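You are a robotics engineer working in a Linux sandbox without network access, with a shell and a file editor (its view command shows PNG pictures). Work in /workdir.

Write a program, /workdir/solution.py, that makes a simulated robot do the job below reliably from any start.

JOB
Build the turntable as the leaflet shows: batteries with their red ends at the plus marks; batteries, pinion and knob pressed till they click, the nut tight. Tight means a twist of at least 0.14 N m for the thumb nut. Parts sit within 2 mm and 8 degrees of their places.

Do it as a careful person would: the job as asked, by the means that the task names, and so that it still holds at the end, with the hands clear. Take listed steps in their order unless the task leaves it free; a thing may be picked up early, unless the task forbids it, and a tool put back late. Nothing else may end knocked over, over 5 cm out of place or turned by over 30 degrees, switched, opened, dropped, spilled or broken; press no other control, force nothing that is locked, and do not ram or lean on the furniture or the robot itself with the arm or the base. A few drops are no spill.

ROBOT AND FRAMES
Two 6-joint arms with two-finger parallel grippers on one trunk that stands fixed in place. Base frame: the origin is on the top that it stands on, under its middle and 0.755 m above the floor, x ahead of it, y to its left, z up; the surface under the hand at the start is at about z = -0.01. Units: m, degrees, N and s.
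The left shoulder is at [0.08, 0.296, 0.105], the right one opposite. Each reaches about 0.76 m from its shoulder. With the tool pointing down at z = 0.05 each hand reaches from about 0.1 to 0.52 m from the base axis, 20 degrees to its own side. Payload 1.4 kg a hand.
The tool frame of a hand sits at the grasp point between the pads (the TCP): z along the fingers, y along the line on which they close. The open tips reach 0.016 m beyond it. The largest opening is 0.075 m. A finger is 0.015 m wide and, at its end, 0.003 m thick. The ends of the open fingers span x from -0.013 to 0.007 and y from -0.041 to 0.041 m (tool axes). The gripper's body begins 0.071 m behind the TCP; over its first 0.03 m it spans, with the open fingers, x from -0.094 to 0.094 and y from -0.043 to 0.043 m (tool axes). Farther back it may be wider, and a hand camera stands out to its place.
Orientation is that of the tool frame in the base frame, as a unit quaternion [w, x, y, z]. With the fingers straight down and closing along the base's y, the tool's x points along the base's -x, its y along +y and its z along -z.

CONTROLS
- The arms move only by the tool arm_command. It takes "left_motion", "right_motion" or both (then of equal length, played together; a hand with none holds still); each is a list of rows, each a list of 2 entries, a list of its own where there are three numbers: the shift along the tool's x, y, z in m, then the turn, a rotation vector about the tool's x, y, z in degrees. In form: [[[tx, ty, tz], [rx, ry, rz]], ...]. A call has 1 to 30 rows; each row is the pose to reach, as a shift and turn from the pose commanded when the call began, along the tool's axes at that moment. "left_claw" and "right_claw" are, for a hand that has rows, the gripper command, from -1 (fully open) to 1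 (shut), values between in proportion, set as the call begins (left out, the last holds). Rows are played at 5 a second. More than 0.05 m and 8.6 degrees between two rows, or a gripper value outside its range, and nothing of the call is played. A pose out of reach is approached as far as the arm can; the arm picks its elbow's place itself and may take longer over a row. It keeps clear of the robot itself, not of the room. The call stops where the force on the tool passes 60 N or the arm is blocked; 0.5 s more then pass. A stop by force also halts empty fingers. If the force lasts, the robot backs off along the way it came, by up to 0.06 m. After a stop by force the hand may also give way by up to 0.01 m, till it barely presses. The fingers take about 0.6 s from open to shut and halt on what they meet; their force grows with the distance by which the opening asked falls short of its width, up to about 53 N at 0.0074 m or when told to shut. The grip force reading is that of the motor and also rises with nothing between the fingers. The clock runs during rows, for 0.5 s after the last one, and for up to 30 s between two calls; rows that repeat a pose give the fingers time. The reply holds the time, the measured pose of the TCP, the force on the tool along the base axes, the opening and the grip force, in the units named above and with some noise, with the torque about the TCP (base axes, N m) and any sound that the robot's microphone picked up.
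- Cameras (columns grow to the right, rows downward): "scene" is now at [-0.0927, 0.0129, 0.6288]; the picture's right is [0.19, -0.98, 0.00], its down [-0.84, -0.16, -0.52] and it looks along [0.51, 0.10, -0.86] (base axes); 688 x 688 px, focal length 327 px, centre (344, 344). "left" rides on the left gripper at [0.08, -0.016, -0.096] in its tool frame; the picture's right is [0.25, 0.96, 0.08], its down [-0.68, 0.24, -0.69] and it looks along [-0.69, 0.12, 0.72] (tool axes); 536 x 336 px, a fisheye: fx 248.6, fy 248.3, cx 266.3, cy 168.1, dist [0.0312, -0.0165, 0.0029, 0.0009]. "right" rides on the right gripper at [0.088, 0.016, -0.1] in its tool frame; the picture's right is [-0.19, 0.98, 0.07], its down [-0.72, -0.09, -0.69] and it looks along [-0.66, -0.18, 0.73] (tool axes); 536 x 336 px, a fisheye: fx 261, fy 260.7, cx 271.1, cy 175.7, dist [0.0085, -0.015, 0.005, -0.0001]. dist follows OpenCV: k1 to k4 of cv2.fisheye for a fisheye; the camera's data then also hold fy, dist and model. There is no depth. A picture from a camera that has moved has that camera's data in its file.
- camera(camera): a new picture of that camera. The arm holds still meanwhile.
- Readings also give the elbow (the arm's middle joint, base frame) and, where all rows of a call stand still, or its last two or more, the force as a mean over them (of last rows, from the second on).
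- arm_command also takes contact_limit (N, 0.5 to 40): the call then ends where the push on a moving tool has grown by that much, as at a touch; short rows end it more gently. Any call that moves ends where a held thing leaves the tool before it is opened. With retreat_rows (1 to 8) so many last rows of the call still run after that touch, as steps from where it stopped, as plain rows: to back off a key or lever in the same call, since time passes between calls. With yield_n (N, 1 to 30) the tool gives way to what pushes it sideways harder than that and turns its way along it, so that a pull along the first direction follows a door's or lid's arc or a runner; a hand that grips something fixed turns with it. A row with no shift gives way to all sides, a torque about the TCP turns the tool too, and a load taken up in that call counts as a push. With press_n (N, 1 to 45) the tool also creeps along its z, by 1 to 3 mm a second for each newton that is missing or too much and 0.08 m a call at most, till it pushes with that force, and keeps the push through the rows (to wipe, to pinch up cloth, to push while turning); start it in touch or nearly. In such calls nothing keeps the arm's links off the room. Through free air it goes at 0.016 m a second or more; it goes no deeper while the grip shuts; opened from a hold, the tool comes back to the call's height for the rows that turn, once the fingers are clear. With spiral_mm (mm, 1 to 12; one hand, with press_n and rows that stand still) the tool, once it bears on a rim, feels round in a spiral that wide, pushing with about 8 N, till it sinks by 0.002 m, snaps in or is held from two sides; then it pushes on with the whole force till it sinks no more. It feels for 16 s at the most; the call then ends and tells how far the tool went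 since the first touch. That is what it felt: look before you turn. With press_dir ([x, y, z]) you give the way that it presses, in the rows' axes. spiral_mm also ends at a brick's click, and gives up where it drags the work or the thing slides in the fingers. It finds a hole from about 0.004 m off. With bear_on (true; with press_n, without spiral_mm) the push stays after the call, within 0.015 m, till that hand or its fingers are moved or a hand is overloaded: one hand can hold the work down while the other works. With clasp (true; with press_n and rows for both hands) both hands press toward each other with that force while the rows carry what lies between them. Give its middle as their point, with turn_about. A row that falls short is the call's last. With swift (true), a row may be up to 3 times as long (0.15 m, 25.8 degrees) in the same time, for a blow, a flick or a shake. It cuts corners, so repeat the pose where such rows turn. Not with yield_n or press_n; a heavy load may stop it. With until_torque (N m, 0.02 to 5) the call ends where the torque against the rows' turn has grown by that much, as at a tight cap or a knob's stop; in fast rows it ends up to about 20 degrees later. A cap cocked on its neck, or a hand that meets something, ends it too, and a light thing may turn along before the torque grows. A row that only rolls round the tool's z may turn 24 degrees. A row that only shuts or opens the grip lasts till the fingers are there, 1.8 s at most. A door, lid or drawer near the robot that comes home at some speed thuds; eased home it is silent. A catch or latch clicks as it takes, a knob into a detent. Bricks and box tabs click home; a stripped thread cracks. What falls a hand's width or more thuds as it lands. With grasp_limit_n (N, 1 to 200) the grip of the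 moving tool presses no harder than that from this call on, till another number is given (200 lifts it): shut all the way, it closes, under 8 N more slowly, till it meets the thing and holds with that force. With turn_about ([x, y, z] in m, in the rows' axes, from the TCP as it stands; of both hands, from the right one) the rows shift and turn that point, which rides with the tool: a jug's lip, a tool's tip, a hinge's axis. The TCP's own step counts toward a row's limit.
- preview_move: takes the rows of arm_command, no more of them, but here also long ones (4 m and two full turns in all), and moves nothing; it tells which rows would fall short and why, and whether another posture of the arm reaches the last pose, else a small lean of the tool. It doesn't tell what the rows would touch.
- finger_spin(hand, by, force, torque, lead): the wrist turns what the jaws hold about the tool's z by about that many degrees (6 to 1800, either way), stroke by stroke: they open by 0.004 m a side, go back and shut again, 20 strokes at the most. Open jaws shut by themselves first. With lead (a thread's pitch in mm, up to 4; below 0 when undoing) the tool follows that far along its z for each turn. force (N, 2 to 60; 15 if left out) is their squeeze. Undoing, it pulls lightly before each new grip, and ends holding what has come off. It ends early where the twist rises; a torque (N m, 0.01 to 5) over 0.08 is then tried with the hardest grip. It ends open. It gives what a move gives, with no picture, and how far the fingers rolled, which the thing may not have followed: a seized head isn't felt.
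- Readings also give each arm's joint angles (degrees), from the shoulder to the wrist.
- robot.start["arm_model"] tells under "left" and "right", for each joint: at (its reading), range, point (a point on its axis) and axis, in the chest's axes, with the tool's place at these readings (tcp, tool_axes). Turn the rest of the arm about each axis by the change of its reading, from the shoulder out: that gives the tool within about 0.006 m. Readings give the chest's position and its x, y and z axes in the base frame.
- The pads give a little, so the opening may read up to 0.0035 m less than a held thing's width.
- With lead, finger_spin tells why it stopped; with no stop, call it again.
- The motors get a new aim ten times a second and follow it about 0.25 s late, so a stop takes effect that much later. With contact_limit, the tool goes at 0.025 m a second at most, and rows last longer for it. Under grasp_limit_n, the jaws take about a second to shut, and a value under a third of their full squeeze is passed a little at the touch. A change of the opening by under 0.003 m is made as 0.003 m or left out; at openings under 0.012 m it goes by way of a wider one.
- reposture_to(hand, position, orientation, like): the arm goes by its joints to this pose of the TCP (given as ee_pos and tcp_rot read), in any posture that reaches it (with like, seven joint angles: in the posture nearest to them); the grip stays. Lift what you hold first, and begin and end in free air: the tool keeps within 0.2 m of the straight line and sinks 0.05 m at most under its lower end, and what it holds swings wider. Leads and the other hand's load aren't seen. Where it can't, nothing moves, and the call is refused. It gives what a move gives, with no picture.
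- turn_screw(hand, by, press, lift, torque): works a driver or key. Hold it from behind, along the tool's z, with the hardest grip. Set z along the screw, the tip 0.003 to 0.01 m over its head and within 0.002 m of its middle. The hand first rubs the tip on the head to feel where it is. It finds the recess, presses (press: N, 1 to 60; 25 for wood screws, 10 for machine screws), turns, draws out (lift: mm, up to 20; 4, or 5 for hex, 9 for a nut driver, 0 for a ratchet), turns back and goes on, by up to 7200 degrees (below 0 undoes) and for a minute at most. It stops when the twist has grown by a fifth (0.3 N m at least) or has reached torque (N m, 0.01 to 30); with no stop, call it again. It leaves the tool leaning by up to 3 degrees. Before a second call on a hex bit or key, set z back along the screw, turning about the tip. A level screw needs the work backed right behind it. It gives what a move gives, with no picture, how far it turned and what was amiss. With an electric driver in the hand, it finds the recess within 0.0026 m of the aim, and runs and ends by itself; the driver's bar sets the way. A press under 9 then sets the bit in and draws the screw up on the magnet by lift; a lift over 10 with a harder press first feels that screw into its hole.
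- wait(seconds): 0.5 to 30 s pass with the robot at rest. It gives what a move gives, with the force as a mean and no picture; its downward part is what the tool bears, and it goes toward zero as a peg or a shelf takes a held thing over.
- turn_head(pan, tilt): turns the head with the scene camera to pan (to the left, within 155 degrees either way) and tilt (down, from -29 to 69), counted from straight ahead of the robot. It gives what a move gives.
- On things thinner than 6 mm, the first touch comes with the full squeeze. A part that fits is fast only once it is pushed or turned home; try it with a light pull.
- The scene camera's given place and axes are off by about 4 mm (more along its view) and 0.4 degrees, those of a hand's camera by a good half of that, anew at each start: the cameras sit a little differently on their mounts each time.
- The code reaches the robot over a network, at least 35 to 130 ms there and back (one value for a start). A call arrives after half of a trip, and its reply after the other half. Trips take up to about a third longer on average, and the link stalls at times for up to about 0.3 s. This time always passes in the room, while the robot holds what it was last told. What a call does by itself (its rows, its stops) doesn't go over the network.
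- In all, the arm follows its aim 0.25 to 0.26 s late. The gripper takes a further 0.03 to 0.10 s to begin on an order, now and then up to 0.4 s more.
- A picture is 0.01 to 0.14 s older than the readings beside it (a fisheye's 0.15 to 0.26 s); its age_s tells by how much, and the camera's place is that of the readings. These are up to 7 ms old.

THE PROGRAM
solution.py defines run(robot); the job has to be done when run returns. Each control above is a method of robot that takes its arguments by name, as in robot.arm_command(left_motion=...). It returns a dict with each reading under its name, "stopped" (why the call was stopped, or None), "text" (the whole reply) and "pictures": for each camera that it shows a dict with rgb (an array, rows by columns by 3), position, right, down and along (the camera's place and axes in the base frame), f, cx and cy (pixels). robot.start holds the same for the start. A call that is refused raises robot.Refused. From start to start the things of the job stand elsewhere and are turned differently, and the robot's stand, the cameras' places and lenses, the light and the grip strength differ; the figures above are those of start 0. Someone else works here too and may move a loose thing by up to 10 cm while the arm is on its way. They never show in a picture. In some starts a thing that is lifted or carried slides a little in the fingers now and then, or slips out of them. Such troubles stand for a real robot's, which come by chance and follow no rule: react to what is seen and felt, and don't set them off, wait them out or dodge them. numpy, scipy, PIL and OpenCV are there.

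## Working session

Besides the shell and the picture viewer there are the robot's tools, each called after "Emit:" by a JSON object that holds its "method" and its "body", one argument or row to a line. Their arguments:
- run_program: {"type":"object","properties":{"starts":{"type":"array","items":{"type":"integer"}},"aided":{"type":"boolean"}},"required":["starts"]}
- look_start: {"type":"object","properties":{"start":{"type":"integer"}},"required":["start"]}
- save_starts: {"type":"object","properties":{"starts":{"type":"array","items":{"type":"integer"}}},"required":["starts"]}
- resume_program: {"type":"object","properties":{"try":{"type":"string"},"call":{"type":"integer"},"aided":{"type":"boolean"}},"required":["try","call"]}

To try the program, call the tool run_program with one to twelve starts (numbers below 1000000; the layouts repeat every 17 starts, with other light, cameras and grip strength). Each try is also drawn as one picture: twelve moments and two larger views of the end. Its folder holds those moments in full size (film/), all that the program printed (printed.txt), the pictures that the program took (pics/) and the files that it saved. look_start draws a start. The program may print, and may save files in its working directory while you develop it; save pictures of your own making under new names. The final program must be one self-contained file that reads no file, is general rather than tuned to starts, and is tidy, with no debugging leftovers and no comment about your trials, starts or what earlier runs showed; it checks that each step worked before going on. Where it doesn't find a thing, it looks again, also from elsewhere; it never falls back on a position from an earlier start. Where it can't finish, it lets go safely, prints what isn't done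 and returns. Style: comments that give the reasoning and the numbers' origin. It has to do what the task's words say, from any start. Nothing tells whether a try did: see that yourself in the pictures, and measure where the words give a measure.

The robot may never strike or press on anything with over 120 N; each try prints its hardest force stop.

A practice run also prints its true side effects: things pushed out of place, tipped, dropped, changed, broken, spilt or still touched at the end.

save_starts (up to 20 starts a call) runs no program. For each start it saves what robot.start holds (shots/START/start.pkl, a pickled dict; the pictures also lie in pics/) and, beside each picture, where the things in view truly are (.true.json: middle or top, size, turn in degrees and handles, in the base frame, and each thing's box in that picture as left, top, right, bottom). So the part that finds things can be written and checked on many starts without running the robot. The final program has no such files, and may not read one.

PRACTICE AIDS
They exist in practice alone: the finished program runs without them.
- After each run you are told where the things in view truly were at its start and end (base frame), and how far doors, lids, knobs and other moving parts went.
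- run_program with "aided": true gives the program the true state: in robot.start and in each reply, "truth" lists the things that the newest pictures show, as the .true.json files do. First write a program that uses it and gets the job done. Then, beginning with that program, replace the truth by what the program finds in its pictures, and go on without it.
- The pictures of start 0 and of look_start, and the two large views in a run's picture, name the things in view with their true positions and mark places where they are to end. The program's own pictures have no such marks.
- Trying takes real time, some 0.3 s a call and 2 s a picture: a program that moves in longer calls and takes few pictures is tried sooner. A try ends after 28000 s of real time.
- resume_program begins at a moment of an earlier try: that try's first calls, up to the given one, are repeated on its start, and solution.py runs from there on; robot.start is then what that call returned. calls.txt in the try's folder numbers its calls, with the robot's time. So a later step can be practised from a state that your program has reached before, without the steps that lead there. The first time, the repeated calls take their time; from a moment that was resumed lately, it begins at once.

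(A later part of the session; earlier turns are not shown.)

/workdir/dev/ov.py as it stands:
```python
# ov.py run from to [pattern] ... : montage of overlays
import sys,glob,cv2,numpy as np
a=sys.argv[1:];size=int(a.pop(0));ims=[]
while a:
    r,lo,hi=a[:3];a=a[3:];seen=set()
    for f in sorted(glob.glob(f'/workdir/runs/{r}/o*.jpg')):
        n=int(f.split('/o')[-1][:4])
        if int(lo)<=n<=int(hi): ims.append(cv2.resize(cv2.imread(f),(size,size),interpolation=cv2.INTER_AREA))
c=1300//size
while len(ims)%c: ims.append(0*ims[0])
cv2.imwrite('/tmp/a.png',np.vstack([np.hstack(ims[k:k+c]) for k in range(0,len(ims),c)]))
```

Emit:
{"method": "run_program", "body": {
  "starts": [46,55,68,58,57,45,56,77,52,49]
}}

```text
start 46: the program ran to its end; ended at 4348 s after 4697 calls; force stops 0; side effects: none; picture: runs/047_start46/film.png
truly, at the start (base frame, m): motor middle [0.232, 0.018, 0.008], turned -53.0 degrees; blue gear middle [0.25, 0.589, 0.008], turned 155.0 degrees; yellow gear middle [0.21, 0.385, 0.008], turned -78.0 degrees; red gear middle [0.248, 0.45, 0.01], turned -14.0 degrees; ball post middle [0.117, 0.182, 0.0], turned -90.0 degrees; ball post middle [0.229, 0.511, 0.024], turned 20.0 degrees; ball post middle [0.173, 0.447, 0.024], turned 170.0 degrees; ball post middle [0.175, 0.542, 0.024], turned 88.0 degrees; platter middle [0.334, -0.337, 0.012], turned -12.0 degrees; pinion middle [0.153, -0.024, -0.002], turned 144.0 degrees; battery middle [0.438, -0.131, 0.008], turned 113.0 degrees; battery middle [0.297, -0.059, -0.001], turned 17.0 degrees; battery middle [0.4, -0.035, 0.008], turned 85.0 degrees; thumb nut middle [0.119, -0.354, 0.008], turned 0.0 degrees; speed knob middle [0.161, -0.237, 0.009],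 turned 60.0 degrees; turntable leaflet middle [0.406, 0.506, 0.133], turned -93.0 degrees
truly, at the end (base frame, m): ball post middle [0.204, 0.257, 0.03], turned 6.0 degrees; ball post middle [0.33, 0.127, 0.03], turned -51.0 degrees; ball post middle [0.336, 0.251, 0.03], turned 74.0 degrees; platter middle [0.267, 0.191, 0.064], turned 153.0 degrees; thumb nut middle [0.111, -0.337, 0.006], turned 9.0 degrees; carton leaflet middle [0.187, -0.297, -0.211], turned 177.0 degrees; blue backdrop board middle [0.316, 0.147, 0.001], turned -93.0 degrees; turntable housing middle [0.268, 0.192, 0.044], turned -93.0 degrees; plywood slice middle [0.234, -0.07, -0.328], turned -93.0 degrees; plywood slice middle [0.148, -0.066, -0.328], turned -93.0 degrees; plywood slice middle [0.057, -0.061, -0.328], turned -93.0 degrees
truly, parts that move: top sink unit drawer slides from 0 (shut) to 475 (open) mm: 0 at the start, 0 to 0 on the way, 0 at the end
Trying again, as the thumb nut isn't where it was.
Trying again, as the thumb nut is out of both hands' reach.
Trying again, as the thumb nut is out of both hands' reach.
Trying again, as the thumb nut is out of both hands' reach.
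Trying again, as the thumb nut is out of both hands' reach.
Trying again, as the thumb nut is out of both hands' reach.
Trying again, as a thumb nut isn't to be seen.
Trying again, as the thumb nut is out of both hands' reach.
Trying again, as a thumb nut isn't to be seen.
Trying again, as the thumb nut is out of both hands' reach.
ended Halt('troubles')

start 55: the program ran to its end; ended at 1496 s after 1601 calls; force stops 0; side effects: none; picture: runs/047_start55/film.png
truly, at the start (base frame, m): motor middle [0.298, 0.048, 0.008], turned -165.0 degrees; blue gear middle [0.224, 0.656, 0.008], turned 106.0 degrees; yellow gear middle [0.284, 0.378, 0.008], turned 151.0 degrees; red gear middle [0.289, 0.438, 0.01], turned -70.0 degrees; ball post middle [0.209, 0.39, 0.024], turned -82.0 degrees; ball post middle [0.186, 0.419, 0.024], turned 13.0 degrees; ball post middle [0.206, 0.443, 0.024], turned 46.0 degrees; ball post middle [0.201, 0.62, 0.024], turned -111.0 degrees; platter middle [0.395, -0.33, 0.012], turned -42.0 degrees; pinion middle [0.139, -0.206, -0.002], turned -98.0 degrees; battery middle [0.26, -0.378, 0.009], turned 140.0 degrees; battery middle [0.472, -0.108, 0.009], turned -10.0 degrees; battery middle [0.376, -0.068, 0.0], turned -127.0 degrees; thumb nut middle [0.161, -0.356, 0.005], turned 165.0 degrees; speed knob middle [0.381, -0.01, 0.0], turned 85.0 degrees; turntable leaflet middle [0.425, 0.511, 0.134], turned -90.0 degrees
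truly, at the end (base frame, m): ball post middle [0.363, 0.125, 0.03], turned -68.0 degrees; ball post middle [0.232, 0.134, 0.03], turned -42.0 degrees; platter middle [0.302, 0.191, 0.064], turned 153.0 degrees; battery middle [0.224, 0.196, 0.019], turned -94.0 degrees; thumb nut middle [0.302, 0.191, 0.084], turned -74.0 degrees; speed knob middle [0.212, 0.108, 0.052], turned 101.0 degrees; turntable leaflet middle [0.425, 0.511, 0.134], turned -90.0 degrees; turntable housing middle [0.302, 0.191, 0.044], turned -94.0 degrees; blue backdrop board middle [0.35, 0.148, 0.002], turned -90.0 degrees
Trying again, as the speed knob isn't where it was.
built

start 68: the simulator could not run this start; take another

start 58: the program ran to its end; ended at 5684 s after 3547 calls; force stops 0; side effects: none; picture: runs/047_start58/film.png
truly, at the start (base frame, m): motor middle [0.215, -0.216, 0.018], turned 179.0 degrees; blue gear middle [0.228, 0.357, 0.009], turned -160.0 degrees; yellow gear middle [0.181, 0.617, 0.009], turned -111.0 degrees; red gear middle [0.218, 0.444, 0.01], turned 118.0 degrees; ball post middle [0.17, 0.446, 0.025], turned -171.0 degrees; ball post middle [0.149, 0.238, 0.025], turned 152.0 degrees; ball post middle [0.172, 0.485, 0.025], turned -135.0 degrees; ball post middle [0.121, 0.629, 0.025], turned -87.0 degrees; platter middle [0.413, -0.301, 0.013], turned 82.0 degrees; pinion middle [0.267, -0.24, 0.008], turned -110.0 degrees; battery middle [0.495, -0.018, 0.009], turned 96.0 degrees; battery middle [0.205, -0.27, 0.009], turned -140.0 degrees; battery middle [0.449, -0.143, 0.009], turned 174.0 degrees; thumb nut middle [0.372, 0.066, 0.0], turned -132.0 degrees; speed knob middle [0.212, -0.317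, 0.01], turned -34.0 degrees; turntable leaflet middle [0.358, 0.538, 0.134], turned -84.0 degrees
truly, at the end (base frame, m): motor middle [0.254, -0.181, 0.018], turned 177.0 degrees; blue gear middle [0.228, 0.357, 0.009], turned -160.0 degrees; yellow gear middle [0.181, 0.617, 0.009], turned -111.0 degrees; red gear middle [0.218, 0.444, 0.01], turned 118.0 degrees; ball post middle [0.17, 0.446, 0.025], turned -171.0 degrees; ball post middle [0.149, 0.238, 0.025], turned 152.0 degrees; ball post middle [0.172, 0.485, 0.025], turned -135.0 degrees; ball post middle [0.121, 0.629, 0.025], turned -87.0 degrees; platter middle [0.413, -0.301, 0.013], turned 82.0 degrees; pinion middle [0.268, -0.24, 0.008], turned -110.0 degrees; battery middle [0.241, 0.213, 0.019], turned -85.0 degrees; battery middle [0.215, 0.211, 0.019], turned -84.0 degrees; battery middle [0.228, 0.211, 0.026], turned -84.0 degrees; thumb nut middle [0.372, 0.066, 0.0], turned -132.0 degrees; speed knob middle [0.212, -0.317, 0.01], turned -34.0 degrees; pair of orange shorts middle [-0.015, 0.935, 0.191], its own corners (two of the hem, then the upper outer ends) [[-0.057, 0.941, 0.159], [-0.041, 0.823, 0.159], [0.068, 0.824, 0.162], [0.079, 0.967, 0.16]], the middle of its top edge [0.015, 0.86, 0.159], 18% lying open
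truly, parts that move: top sink unit drawer slides from 0 (shut) to 475 (open) mm: 0 at the start, 0 to 0 on the way, 0 at the end
Trying again, as stopped in row 8 (left hand): the held thing left the tool; the commanded pose is now the measured one.
Trying again, as the battery isn't where it was.
Trying again, as a battery isn't to be seen.
Trying again, as a battery isn't to be seen.
Trying again, as the battery is out of both hands' reach.
Trying again, as a battery isn't to be seen.
Trying again, as a battery isn't to be seen.
Trying again, as a battery isn't to be seen.
Trying again, as a battery isn't to be seen.
Trying again, as a battery isn't to be seen.
ended Halt('troubles')

start 57: the program ran to its end; ended at 1569 s after 2311 calls; force stops 0; side effects: none; picture: runs/047_start57/film.png
truly, at the start (base frame, m): motor middle [0.216, 0.027, 0.007], turned 94.0 degrees; blue gear middle [0.259, 0.613, 0.007], turned 42.0 degrees; yellow gear middle [0.293, 0.357, 0.007], turned -92.0 degrees; red gear middle [0.279, 0.456, 0.009], turned 46.0 degrees; ball post middle [0.191, 0.237, 0.023], turned 133.0 degrees; ball post middle [0.188, 0.439, 0.023], turned -144.0 degrees; ball post middle [0.189, 0.394, 0.023], turned -131.0 degrees; ball post middle [0.186, 0.559, 0.023], turned 111.0 degrees; platter middle [0.448, -0.3, 0.011], turned 122.0 degrees; pinion middle [0.16, -0.129, -0.003], turned 19.0 degrees; battery middle [0.395, -0.056, -0.002], turned 148.0 degrees; battery middle [0.194, -0.298, 0.006], turned 172.0 degrees; battery middle [0.51, 0.019, 0.007], turned 11.0 degrees; thumb nut middle [0.279, -0.349, 0.007], turned 161.0 degrees; speed knob middle [0.473, -0.023, 0.008], turned 135.0 degrees; blue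 backdrop board middle [0.363, 0.152, 0.0], turned -89.0 degrees
truly, at the end (base frame, m): ball post middle [0.379, 0.133, 0.029], turned 135.0 degrees; ball post middle [0.245, 0.254, 0.029], turned 29.0 degrees; platter middle [0.313, 0.194, 0.063], turned -22.0 degrees; battery middle [0.234, 0.192, 0.017], turned -88.0 degrees; thumb nut middle [0.312, 0.194, 0.082], turned 32.0 degrees; speed knob middle [0.23, 0.103, 0.05], turned 83.0 degrees; turntable leaflet middle [0.427, 0.516, 0.133], turned -89.0 degrees; turntable housing middle [0.312, 0.194, 0.043], turned -89.0 degrees; blue backdrop board middle [0.363, 0.152, 0.0], turned -89.0 degrees
Trying again, as the pinion isn't where it was.
built

start 45: the program ran to its end; ended at 1485 s after 1487 calls; force stops 0; side effects: none; picture: runs/047_start45/film.png
truly, at the start (base frame, m): motor middle [0.18, -0.161, 0.02], turned -18.0 degrees; blue gear middle [0.262, 0.625, 0.011], turned -67.0 degrees; yellow gear middle [0.268, 0.348, 0.011], turned 95.0 degrees; red gear middle [0.265, 0.42, 0.013], turned -42.0 degrees; ball post middle [0.225, 0.36, 0.027], turned -55.0 degrees; ball post middle [0.165, 0.234, 0.018], turned 6.0 degrees; ball post middle [0.204, 0.435, 0.027], turned -119.0 degrees; ball post middle [0.128, 0.497, 0.018], turned -37.0 degrees; platter middle [0.421, -0.343, 0.015], turned 143.0 degrees; pinion middle [0.248, 0.02, 0.001], turned 7.0 degrees; battery middle [0.353, -0.021, 0.002], turned -10.0 degrees; battery middle [0.478, -0.056, 0.011], turned -147.0 degrees; battery middle [0.42, -0.04, 0.011], turned -111.0 degrees; thumb nut middle [0.189, -0.283, 0.012], turned 87.0 degrees; speed knob middle [0.164, -0.339, 0.012], turned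 -121.0 degrees; turntable housing middle [0.298, 0.167, 0.047], turned -92.0 degrees
truly, at the end (base frame, m): motor middle [0.331, 0.217, 0.026], turned 115.0 degrees; ball post middle [0.361, 0.103, 0.033], turned -95.0 degrees; ball post middle [0.365, 0.227, 0.033], turned 55.0 degrees; ball post middle [0.233, 0.231, 0.033], turned -126.0 degrees; platter middle [0.298, 0.166, 0.067], turned 154.0 degrees; battery middle [0.22, 0.169, 0.021], turned -92.0 degrees; battery middle [0.246, 0.168, 0.021], turned -92.0 degrees; thumb nut middle [0.298, 0.167, 0.086], turned -17.0 degrees; speed knob middle [0.211, 0.08, 0.054], turned -90.0 degrees; turntable leaflet middle [0.429, 0.483, 0.137], turned -92.0 degrees; turntable housing middle [0.298, 0.167, 0.047], turned -92.0 degrees; blue backdrop board middle [0.346, 0.122, 0.005], turned -92.0 degrees; carton leaflet middle [0.227, -0.323, -0.207], turned 178.0 degrees
Trying again, as there is no free way for the hand.
built

start 56: the program ran to its end; ended at 1517 s after 1854 calls; force stops 0; side effects: none; picture: runs/047_start56/film.png
truly, at the start (base frame, m): motor middle [0.234, -0.182, 0.019], turned 41.0 degrees; blue gear middle [0.269, 0.332, 0.01], turned 159.0 degrees; yellow gear middle [0.271, 0.554, 0.01], turned -147.0 degrees; red gear middle [0.296, 0.383, 0.011], turned -20.0 degrees; ball post middle [0.206, 0.323, 0.025], turned 130.0 degrees; ball post middle [0.226, 0.352, 0.025], turned -165.0 degrees; ball post middle [0.259, 0.44, 0.025], turned 140.0 degrees; ball post middle [0.328, 0.48, 0.025], turned 90.0 degrees; platter middle [0.41, -0.394, 0.014], turned 140.0 degrees; pinion middle [0.252, -0.007, 0.0], turned -14.0 degrees; battery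 middle [0.368, -0.1, 0.001], turned 60.0 degrees; battery middle [0.328, -0.006, 0.001], turned -29.0 degrees; battery middle [0.395, -0.037, 0.001], turned 131.0 degrees; thumb nut middle [0.178, -0.287, 0.01], turned -8.0 degrees; speed knob middle [0.161, -0.367, 0.011], turned 166.0 degrees; turntable housing middle [0.307, 0.143, 0.045], turned -94.0 degrees
truly, at the end (base frame, m): ball post middle [0.369, 0.076, 0.031], turned 150.0 degrees; ball post middle [0.237, 0.085, 0.031], turned 65.0 degrees; platter middle [0.307, 0.142, 0.066], turned 148.0 degrees; battery middle [0.229, 0.147, 0.02], turned -94.0 degrees; thumb nut middle [0.307, 0.143, 0.085], turned -117.0 degrees; speed knob middle [0.218, 0.059, 0.053], turned -123.0 degrees; turntable leaflet middle [0.45, 0.454, 0.135], turned -94.0 degrees; turntable housing middle [0.307, 0.143, 0.045], turned -94.0 degrees; blue backdrop board middle [0.354, 0.097, 0.003], turned -94.0 degrees
Trying again, as the motor isn't where it was.
built

start 77: the program ran to its end; ended at 1326 s after 1495 calls; force stops 0; side effects: none; picture: runs/047_start77/film.png
truly, at the start (base frame, m): motor middle [0.332, 0.054, 0.01], turned -10.0 degrees; blue gear middle [0.172, 0.65, 0.01], turned 82.0 degrees; yellow gear middle [0.253, 0.368, 0.01], turned -70.0 degrees; red gear middle [0.246, 0.456, 0.011], turned 31.0 degrees; ball post middle [0.182, 0.372, 0.025], turned 116.0 degrees; ball post middle [0.176, 0.437, 0.025], turned 128.0 degrees; ball post middle [0.162, 0.482, 0.025], turned 65.0 degrees; ball post middle [0.183, 0.603, 0.025], turned -11.0 degrees; platter middle [0.43, -0.292, 0.014], turned 24.0 degrees; pinion middle [0.324, -0.13, 0.009], turned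 -8.0 degrees; battery middle [0.487, 0.024, 0.01], turned 4.0 degrees; battery middle [0.397, -0.064, 0.007], turned -86.0 degrees; battery middle [0.357, -0.018, 0.001], turned -98.0 degrees; thumb nut middle [0.231, -0.346, 0.01], turned 97.0 degrees; speed knob middle [0.236, -0.252, 0.011], turned -7.0 degrees; turntable leaflet middle [0.381, 0.547, 0.135], turned -85.0 degrees
truly, at the end (base frame, m): ball post middle [0.224, 0.151, 0.031], turned -28.0 degrees; platter middle [0.285, 0.218, 0.066], turned 160.0 degrees; battery middle [0.207, 0.212, 0.02], turned -85.0 degrees; thumb nut middle [0.285, 0.218, 0.085], turned -60.0 degrees; speed knob middle [0.209, 0.123, 0.053], turned 60.0 degrees; turntable leaflet middle [0.381, 0.547, 0.135], turned -85.0 degrees; turntable housing middle [0.285, 0.218, 0.045], turned -85.0 degrees; blue backdrop board middle [0.338, 0.18, 0.003], turned -85.0 degrees
built

start 52: the program ran to its end; ended at 1529 s after 2430 calls; force stops 0; side effects: none; picture: runs/047_start52/film.png
truly, at the start (base frame, m): motor middle [0.222, -0.169, 0.017], turned -23.0 degrees; blue gear middle [0.302, 0.289, 0.008], turned 42.0 degrees; yellow gear middle [0.295, 0.52, 0.008], turned 59.0 degrees; red gear middle [0.312, 0.416, 0.01], turned 83.0 degrees; ball post middle [0.241, 0.299, 0.024], turned -21.0 degrees; ball post middle [0.234, 0.343, 0.024], turned 42.0 degrees; ball post middle [0.211, 0.423, 0.024], turned -79.0 degrees; ball post middle [0.16, 0.507, 0.015], turned 77.0 degrees; platter middle [0.431, -0.347, 0.012], turned 42.0 degrees; pinion middle [0.35, -0.031, -0.002], turned 134.0 degrees; battery middle [0.303, -0.424, 0.008], turned 150.0 degrees; battery middle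 [0.207, -0.356, 0.008], turned -78.0 degrees; battery middle [0.377, -0.17, 0.008], turned -55.0 degrees; thumb nut middle [0.284, -0.314, 0.009], turned 37.0 degrees; speed knob middle [0.247, -0.445, 0.009], turned -131.0 degrees; turntable housing middle [0.33, 0.136, 0.044], turned -90.0 degrees
truly, at the end (base frame, m): ball post middle [0.395, 0.074, 0.03], turned 6.0 degrees; platter middle [0.33, 0.137, 0.064], turned -115.0 degrees; thumb nut middle [0.33, 0.137, 0.084], turned -108.0 degrees; speed knob middle [0.245, 0.049, 0.051], turned 49.0 degrees; turntable leaflet middle [0.455, 0.456, 0.134], turned -90.0 degrees; turntable housing middle [0.33, 0.137, 0.044], turned -91.0 degrees; blue backdrop board middle [0.38, 0.093, 0.002], turned -90.0 degrees
Trying again, as the pinion isn't where it was.
built

start 49: the program ran to its end; ended at 838 s after 1266 calls; force stops 0; side effects: none; picture: runs/047_start49/film.png
truly, at the start (base frame, m): motor middle [0.298, 0.035, 0.01], turned 68.0 degrees; blue gear middle [0.072, 0.583, 0.001], turned -70.0 degrees; yellow gear middle [0.236, 0.394, 0.01], turned 74.0 degrees; red gear middle [0.243, 0.458, 0.012], turned 129.0 degrees; ball post middle [0.182, 0.376, 0.026], turned 33.0 degrees; ball post middle [0.16, 0.412, 0.026], turned 126.0 degrees; ball post middle [0.149, 0.451, 0.026], turned 88.0 degrees; ball post middle [0.221, 0.578, 0.026], turned 123.0 degrees; platter middle [0.421, -0.283, 0.014], turned 73.0 degrees; pinion middle [0.188, -0.034, 0.0], turned -94.0 degrees; battery middle [0.459, 0.073, 0.01], turned -25.0 degrees; battery middle [0.162, 0.053, 0.001], turned -78.0 degrees; battery middle [0.378, 0.009, 0.001], turned -6.0 degrees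; thumb nut middle [0.22, -0.346, 0.011], turned -86.0 degrees; speed knob middle [0.251, 0.029, 0.002], turned 50.0 degrees; turntable leaflet middle [0.384, 0.547, 0.136], turned -86.0 degrees
truly, at the end (base frame, m): motor middle [0.298, 0.035, 0.01], turned 68.0 degrees; blue gear middle [0.072, 0.583, 0.001], turned -70.0 degrees; yellow gear middle [0.236, 0.394, 0.01], turned 74.0 degrees; red gear middle [0.243, 0.458, 0.012], turned 129.0 degrees; ball post middle [0.182, 0.376, 0.026], turned 33.0 degrees; ball post middle [0.16, 0.412, 0.026], turned 126.0 degrees; ball post middle [0.149, 0.451, 0.026], turned 88.0 degrees; ball post middle [0.221, 0.578, 0.026], turned 123.0 degrees; platter middle [0.421, -0.283, 0.014], turned 73.0 degrees; pinion middle [0.188, -0.034, 0.0], turned -94.0 degrees; battery middle [0.508, 0.159, 0.01], turned -72.0 degrees; battery middle [0.256, 0.218, 0.021], turned -87.0 degrees; battery middle [0.23, 0.217, 0.021], turned -87.0 degrees; thumb nut middle [0.22, -0.346, 0.011], turned -86.0 degrees; speed knob middle [0.251, 0.029, 0.002], turned 50.0 degrees; blue backdrop board middle [0.334, 0.18, 0.004], turned -86.0 degrees
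Trying again, as the battery isn't where it was.
Trying again, as the battery isn't where it was.
Trying again, as the battery isn't where it was.
Trying again, as the battery is out of both hands' reach.
Trying again, as the battery is out of both hands' reach.
Trying again, as the battery is out of both hands' reach.
Trying again, as the battery is out of both hands' reach.
Trying again, as the battery is out of both hands' reach.
Trying again, as the battery is out of both hands' reach.
Trying again, as the battery is out of both hands' reach.
ended Halt('troubles')
```

```bash
cd /workdir && for s in 55 57 45 56 77 52; do python dev/sm.py 047_start$s | grep "==\|TROUBLE\|NOTE\|OOR\|LEANT\|P[5-9] \|P1[0-9]\|CHECKPOINT\|;" | sed 's/NOTE refit [0-9. ]*//g' | grep "==\|TROUBLE\|NOTE\|OOR\|LEANT\|P[5-9] \|P1[0-9]\|CHECKPOINT\|;" | cut -c1-210; grep -c preview runs/047_start$s/log.txt; done
```

```text
== 047_start55
battery 0 0.52; battery 1 0.69;
speed knob #1300 m.02 TROUBLE the speed knob isn't where it was
CHECKPOINT thumb nut 1465 t 1220.2 cpu 179 06:01:29
627
== 047_start57
pinion #1550 m.79 m.69 g TROUBLE the pinion isn't where it was
CHECKPOINT thumb nut 2205 t 1327.0 cpu 164 06:06:05
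1307
== 047_start45
motor #616 TROUBLE there is no free way for the hand
pinion #675 m.79 m.61 g rel0.3 P1 low1.4 <snap F33.6> NOTE push_home True SEAT-0.1/0.67 load0.61 hous0.77
CHECKPOINT thumb nut 1348 t 1197.8 cpu 191 06:05:23
505
== 047_start56
motor #955 m.68 m.0 TROUBLE the motor isn't where it was
CHECKPOINT thumb nut 1706 t 1210.2 cpu 156 06:03:09
866
== 047_start77
CHECKPOINT thumb nut 1380 t 1075.7 cpu 156 06:00:25
622
== 047_start52
pinion #1776 m.77 m.02 TROUBLE the pinion isn't where it was
CHECKPOINT thumb nut 2316 t 1279.7 cpu 189 06:06:02
1452
```

```bash
cd /workdir && python dev/sm.py 047_start58 | sed 's/NOTE refit [0-9. ]*//g' | cut -c1-250 | head -9; n=$(grep -m1 -n "TROUBLE" runs/047_start58/log.txt | cut -d: -f1); sed -n "$((n-60)),$((n+8))p" runs/047_start58/log.txt | grep -v "preview\|camera" | sed 's/  */ /g' | cut -c1-230 | tail -32
```

```text
== 047_start58
ball post 0 0.46; ball post 1 0.41; ball post 2 0.35; ball post 3 0.73; motor 0 0.55; motor 1 0.35; motor 2 0.35; motor 3 0.34; motor 4 0.32; motor 5 0.32; motor 6 0.6;
battery #309 m.83 m.75 g g g rel3.3 P14 TROUBLE stopped in row 8 (left hand): the held thing left the tool; the commanded pose is  battery 0 0.5; battery 1 0.62; load0.42 hous0.76
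battery #496 m.71 m.74 g rel0.5 down0.8 m.71 load0.67
battery #1031 m.75 m.92 g rel3.9 <snap F4.5> P1 low14.3 SEAT0.5/0.94 load0.67 hous0.79
battery #1162 m.68 m.79 g rel2.4 down3.4 m.68 load0.77
battery #1274 m.87 m.95 g rel3.1 <snap F14.6> P1 low14.9 SEAT0.2/0.81 load0.64 hous0.81
battery #1327 m.05 TROUBLE the battery isn't where it was battery 0 0.35; battery 1 0.31; battery 2 0.24; OOR#2091 battery 3 0.27; battery 4 0.29; battery 5 0.23; battery 6 0.24; battery 7 0.24; battery 8 0.24; TROUBLE a battery isn't to be seen batt
battery #2554 TROUBLE the battery is out of both hands' reach battery 0 0.36; battery 1 0.38; battery 2 0.28; OOR#2627 battery 3 0.29; battery 4 0.22; battery 5 0.23; battery 6 0.23; battery 7 0.24; battery 8 0.24; TROUBLE a battery isn't to be seen 
 #467 t909.1 l 10 [ 1.7 0.8 -2.5] -> [239.3 204.3 40.4] F [-2.2, 0.3, 8.7] w 12.2 53.7 
 #468 t910.1 l 2 [-0. 0.4 2.5] -> [239.2 204.2 40.1] F [-2.9, 1.7, 11.8] w 12.2 54.2 
housing [ 0.12 -0.01 -0.05 0.02 0.07 0.04] 0.78 1158
slid? 0.78 65 [-2.11 0.24 -0.82 -0.01 0.62 -0.03]
load battery [-25.12 0.05 11.82] [ 0.99 -0.01 0.12] [-0.43 -0.13 0.13 -0.13 0.13 0. ] 0.69 67
PECK [0.25 0.5 ] [1.21 1.3 0.44] 2.2 [-2.9 1.7 11.8]
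 #470 t913.0 l 10 [ 0.6 0.3 -2.3] -> [238.3 201.8 38. ] F [-1.4, 1.8, 6.1] w 12.1 54.1 
 #471 t914.0 l 2 [-0.1 0.4 2.5] -> [238.4 201.9 37.9] F [-2.5, 1.5, 7.4] w 12.1 54.0 
housing [ 0.76 0.92 0.25 0.02 -0.15 0.17] 0.78 1124
slid? 0.72 61 [-0.04 0.04 -0.29 -0.07 -0.84 0.01]
load battery [-24.85 0.08 12.17] [ 0.99 -0.01 0.13] [ 0.16 -0.03 0.56 0.04 -0.39 0.01] 0.72 61
PECK [0.25 0.5 ] [-0.06 -2.28 -2.56] 2.4 [-2.5 1.5 7.4]
 #473 t916.8 l 10 [-2.2 -0.7 -2.4] -> [237.9 204.1 38.5] F [-2.8, -0.2, 6.1] w 11.7 54.1 
 #474 t917.8 l 2 [-0. 0.4 2.5] -> [237.8 203.7 38.1] F [-3.1, 2.7, 10.3] w 11.7 54.1 
housing [-1.18 2.32 -0. 0. 0.02 -0.35] 0.77 1124
slid? 0.69 61 [-0.57 0.1 -0.46 -0.02 -0.5 0.01]
load battery [-23.16 -0.11 10.43] [ 0.99 -0.01 0.13] [-0.17 0.14 0.33 -0.12 -0.07 -0. ] 0.7 60
PECK [0.25 0.5 ] [ 0.16 -4.14 -0.63] 2.1 [-3.1 2.7 10.3]
 #476 t920.7 l 10 [-2.8 -0.6 -2.2] -> [236.2 206.7 39.7] F [-2.5, 1.7, 9.0] w 11.4 54.0 
 #477 t921.7 l 2 [-0.1 0.3 2.5] -> [236.4 207. 39.2] F [-3.2, 2.2, 12.9] w 11.4 54.2 
housing [-0.81 1.95 -0.14 0.04 -0.07 -0.48] 0.76 1119
slid? 0.73 60 [-1.36 0.18 -0.36 -0.06 0.73 -0.01]
load battery [-21.64 -0.09 10.19] [ 0.99 -0.01 0.13] [-0.23 0.13 1.14 -0.07 -0.06 -0. ] 0.68 62
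PECK [0.25 0.5 ] [ 0.15 -4.51 0.25] 2.0 [-3.2 2.2 12.9]
 #479 t924.4 l 10 [-2.6 -0.6 -2.1] -> [234.9 208.2 41.7] F [-0.5, -0.2, 1.5] w 0.0 40.0 stopped in row 8 (left hand): the held thing left the tool; the commanded pose is now the measured one stopped in row 8 (left hand): the held 
TROUBLE stopped in row 8 (left hand): the held thing left the tool; the commanded pose is now the measured one
 #480 t925.8 l 4 [ 1.3 -5.4 -39.7] -> [234.9 208.1 78.9] F [-0.9, -0.2, -1.6] w 0.0 40.0 
 #481 t926.9 l 3 [0. 0. 0.] {'grasp_limit_n': 200, 'claw': 1.0} -> [234.9 208.1 78.9] F [1.3, 0.4, -0.8] w 0.0 40.4 
way 1 22
 #482 t932.4 l 22 [ -6.2 -2.1 -48. ] {'claw': -1.0} -> [231.1 216. 131.1] F [0.7, -0.1, 0.7] w 75.0 0.0 
way 1 4
 #484 t934.0 l 4 [-70.2 36.6 0.3] {'claw': -1.0} -> [306.5 213. 122.7] F [-1.3, 0.5, -2.1] w 75.0 0.0 
```

```bash
cd /workdir && dev/lg 047_start58 309 445 170 | grep -v "preview\|slid\|^housing" | head -64; python dev/ov.py 430 047_start58 416 444
```

```text
FIND motor 6 0.6 [255.33 -181.16 16.93] [0.01 0.01 1. ]
FIND pinion 0 0.85 [268.55 -240.59 8.19] [0.02 0.03 1. ]
CHECKPOINT battery 309 t 785.5 cpu 323 05:48:24
plan battery [500.04 -18.12 9.09] 16.0 [[504.0, -42.0, 9.0], (0, 90.0, 25.0), [242.0, 229.0, 19.0]]
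plan battery [449.4 -143.89 7.76] inf []
plan battery [207.32 -271.2 2.01] inf []
 #400 t830.5 l 30 [-438.1 -438.3 -112.3] {'claw': 0.25} -> [294.2 74.1 127.3] F [-2.0, 3.2, -2.1] w 28.2 0.1 
 #401 t832.5 l 7 [-98.5 145.8 96.4] {'claw': 0.25} -> [455.4 -17.3 53.2] F [-2.4, 2.5, -0.2] w 28.2 0.1 
loose battery [-0.95 0.93 0.72] [0.99 -0.28 -0.01] 0.94 85 mark 0.83
 #403 t833.9 l 3 [4.7 40.1 17.6] -> [500.2 -7.3 57.6] F [-1.4, 2.2, -0.6] w 28.2 0.1 
loose battery [-0.77 0.16 -0.09] [0.08 -0.24 0.03] 0.86 84 mark 0.75
 #405 t835.1 l 3 [-2.2 -11.2 16.6] -> [498.5 -11.1 40.5] F [4.4, -5.3, 1.2] w 28.2 0.0 
 #406 t836.1 l 2 [2.3 -1.9 2.2] -> [498.6 -8.9 33.6] F [-0.9, 0.9, 0.3] w 28.2 0.1 
 #407 t837.1 l 2 [0.4 0.9 -4.1] -> [497.8 -8.5 32.6] F [1.8, -1.3, 0.0] w 28.2 0.0 
 #408 t838.1 l 2 [-0.8 -5.9 11.9] -> [496.9 -9. 20.4] F [3.1, -4.0, 0.6] w 28.2 0.0 
 #409 t839.0 l 2 [-0.1 -1.5 5. ] -> [498.4 -9.5 19.7] F [0.5, -0.5, 2.1] w 28.2 0.1 
at grasp [-0.37 2.88 -2.44 -0. -0.73 0.29]
 #411 t840.1 l 2 [1.2 7.2 -17.7] -> [498.1 -9.6 36.3] F [1.4, -0.3, 0.5] w 28.2 0.0 
 #412 t841.0 l 2 [0.7 -0.1 -2.8] -> [496.8 -9.2 37.2] F [-2.4, 2.2, -0.8] w 28.2 0.0 
 #413 t842.0 l 2 [0.2 0.6 -1.5] -> [496.7 -8.6 35.2] F [1.9, -1.4, 1.1] w 28.2 0.1 
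 #414 t843.1 l 2 [-1.3 -6.6 13.3] -> [495.2 -8.9 22. ] F [6.3, -6.5, 0.7] w 28.2 0.1 
 #415 t844.0 l 2 [-0.6 -1.1 5.8] -> [497.4 -8.7 21.4] F [0.1, -0.1, 0.0] w 28.2 0.1 
at grasp [0.72 3. -4.03 -0.14 -0.35 -0.37]
 #417 t845.1 l 2 [0.2 7.2 -16. ] -> [497.1 -8.2 35.7] F [-2.5, 2.1, -1.3] w 28.2 0.1 
 #418 t846.1 l 2 [-0.9 0.7 -3.3] -> [497.4 -9.6 40.7] F [-1.7, 3.1, -0.2] w 28.2 0.1 
 #419 t847.0 l 2 [0.3 -1.7 1.1] -> [497. -10.1 40.6] F [-0.1, 0.5, 0.9] w 28.2 0.0 
 #420 t848.2 l 3 [-0. -9.4 17.8] -> [495.5 -10.5 22.9] F [1.2, -0.3, 1.4] w 28.2 0.1 
 #421 t849.2 l 2 [0.7 -1.9 6.3] -> [495.8 -9.6 19.9] F [5.0, -5.6, 3.7] w 28.1 0.1 
at grasp [0.31 1.05 -3.34 -0.29 -0.35 0.04]
 #423 t851.0 l 5 [0. 0. 0.] {'claw': 1.0} -> [496.4 -9.1 18.5] F [1.5, -0.8, 1.9] w 12.8 54.2 
 #424 t852.6 l 5 [2.4 22.3 -44.6] -> [495.4 -7.7 64.6] F [-2.8, 2.9, -0.9] w 12.8 54.0 
load battery [-26.36 -0.11 15.7 ] [1. 0. -0.01] [-0.93 -0.11 1.09 -0.15 0.28 0. ] 0.89 75
release 3.3 [-22.66 -27.21 147.12 49.86 6.32 118.71]
 #428 t859.6 l 28 [232.8 -199.1 -131.9] -> [242.2 201. 103.6] F [1.0, -0.7, 0.3] w 12.8 54.2 
load battery [-26.31 -0.15 15.49] [1. 0. -0.01] [-0.72 -0.15 1.14 -0.04 0.12 0. ] 0.82 83
 #430 t861.3 l 4 [-0.6 8.6 45.7] -> [236.6 203.9 57.4] F [-0.1, -0.4, 0.8] w 12.8 54.1 
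 #431 t862.2 l 2 [1.9 -2.9 -0.1] -> [236.7 203.6 55.4] F [-0.1, 0.0, -1.6] w 12.8 54.4 
 #432 t863.2 l 2 [1.6 -3.1 -2.1] -> [241. 201.8 58.1] F [-1.4, -1.0, -0.6] w 12.8 53.6 
 #433 t865.8 l 10 [-0.5 3.2 12.9] -> [243.3 200.7 47.9] F [0.1, -0.3, 0.4] w 12.8 53.9 
load battery [-26.4 0.07 15.51] [1. -0. -0.01] [-0.74 0.07 1.05 0.02 0.15 -0. ] 0.89 75
PECK hover [4.34 -1.06 7.57]
 #435 t868.6 l 10 [-1.4 5.6 8.9] -> [238.8 201.7 38.2] F [-0.1, 0.7, 0.4] w 12.8 54.0 
 #436 t869.6 l 2 [-0. 0.4 2.5] -> [238.9 201.6 37.2] F [-0.2, 0.7, 1.9] w 12.8 54.1 
 #437 t870.5 l 2 [-0. 0.4 2.5] -> [239. 201.6 36.9] F [-0.7, 0.8, 3.1] w 12.8 54.2 
load battery [-26.07 -0.01 15.29] [1. -0. -0.01] [-0.53 -0.01 1.39 0.14 0.2 0. ] 0.69 77
PECK [0. 0.] [0.21 -0.84 -3.54] 3.7 [-0.7 0.8 3.1]
 #439 t873.4 l 10 [-1.2 -0.5 -3.7] -> [238.5 201.5 37.7] F [0.2, 0.3, 1.0] w 12.8 53.6 
 #440 t874.4 l 2 [-0. 0.4 2.5] -> [238.8 201.6 37.1] F [-0.5, 0.9, 3.6] w 12.8 53.9 
load battery [-24.73 -0.32 13.39] [1. -0. -0.01] [-0.06 0.03 -0.07 0.12 -0.02 0. ] 0.66 77
PECK [0. 0.] [0.29 -2.16 -1.41] 1.9 [-0.5 0.9 3.6]
 #442 t877.3 l 10 [-1.7 -0.2 -2. ] -> [237.6 204.2 42.5] F [-1.1, 0.8, 6.4] w 12.6 53.9 
 #443 t878.2 l 2 [-0. 0.4 2.5] -> [238.6 204.2 41.5] F [-1.2, -1.3, 5.0] w 12.6 54.1 
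 #444 t879.2 l 2 [-0. 0.4 2.5] -> [239. 203.1 39.5] F [-2.2, 1.9, 7.1] w 12.2 54.0 
load battery [-24.37 -0.33 11.54] [1. -0.01 0.1 ] [0. 0. 0. 0. 0. 0.] 0.57 79
PECK [0. 0.] [0.98 -0.73 0.55] 2.0 [-2.2 1.9 7.1]
```

View /tmp/a.png

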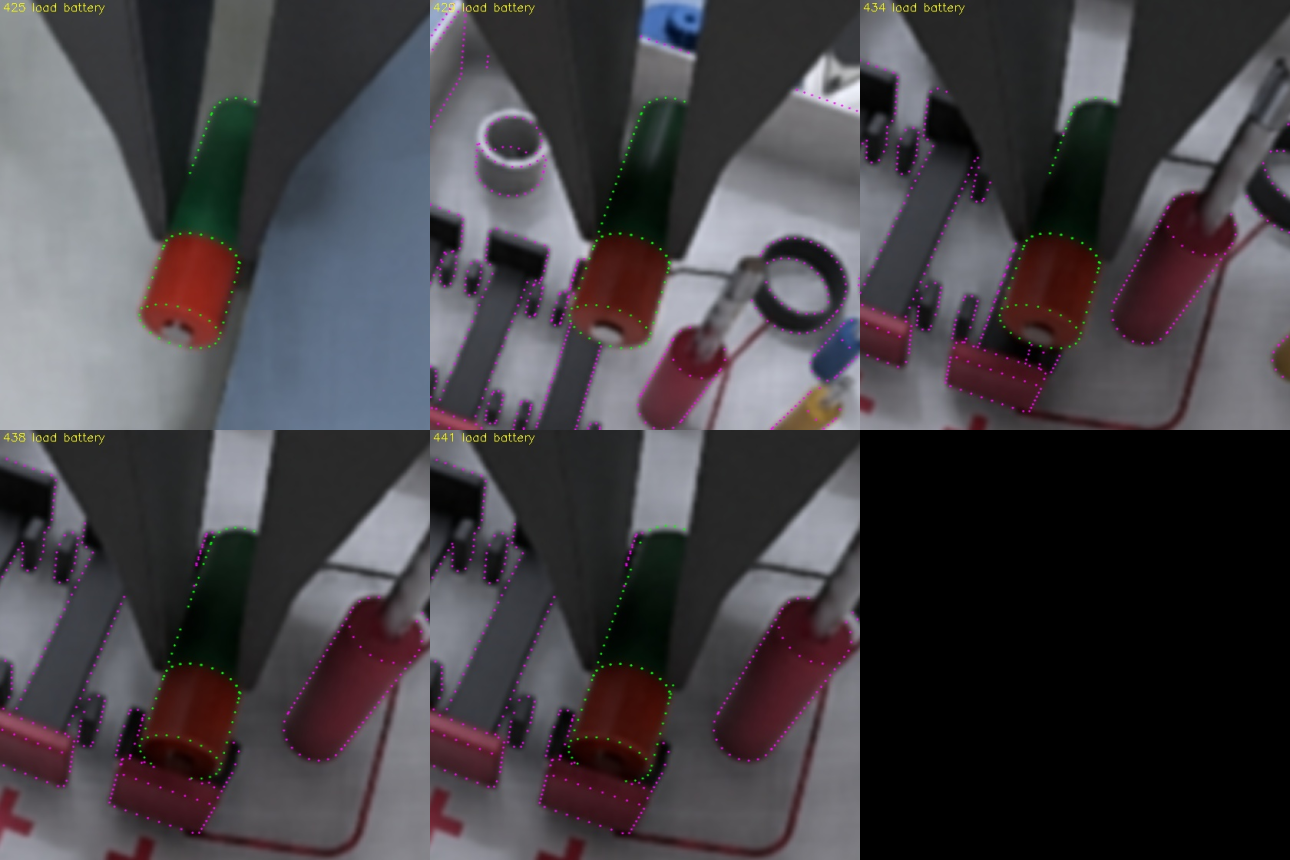

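```bash
cd /workdir && ls && ls src dev && wc -l src/* && ls runs | tail -15
```

```text
dev
pics
runs
shots
solution.py
src
start0
dev:
__pycache__
ba.py
build.py
calib.pkl
cam0.py
core0.py
crop.py
ed.py
exp.py
exp2.py
fat
fitf.py
fith.py
fith2.py
fitp.py
geo.py
gr.py
hook.py
housing.pkl
hz.py
k0.py
kin.py
l
lay.py
lg
li
lib.py
lp
mont.py
off.py
old_src
ov.py
press.py
recal.py
scan.py
selfa.py
selfb.py
selfc.py
selfd.py
selfe.py
sfm.py
slices.py
sm.py
src_v2
src_v3
src_v4
src_v5
src_v6
src_v7
stiff.py
stub
t15.py
t16.py
t17.py
t18.py
tb.py
tbig.py
tf.py
tf.sh
tp.py
tt.py
v1.py
v2.py

src:
00_head.py
10_geom.py
20_solids.py
25_models.py
30_picture.py
40_linkage.py
50_room.py
55_space.py
60_arm.py
65_search.py
70_calibrate.py
75_survey.py
80_plan.py
85_handle.py
90_assemble.py
95_run.py
    17 src/00_head.py
    85 src/10_geom.py
   148 src/20_solids.py
   131 src/25_models.py
   207 src/30_picture.py
   119 src/40_linkage.py
    83 src/50_room.py
   172 src/55_space.py
   176 src/60_arm.py
   232 src/65_search.py
    85 src/70_calibrate.py
   150 src/75_survey.py
   175 src/80_plan.py
   129 src/85_handle.py
   226 src/90_assemble.py
    98 src/95_run.py
  2233 total
042_start51
042_start64
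043_start29
044_start29
045_start29
046_start38
047_start45
047_start46
047_start49
047_start52
047_start55
047_start56
047_start57
047_start58
047_start77
```

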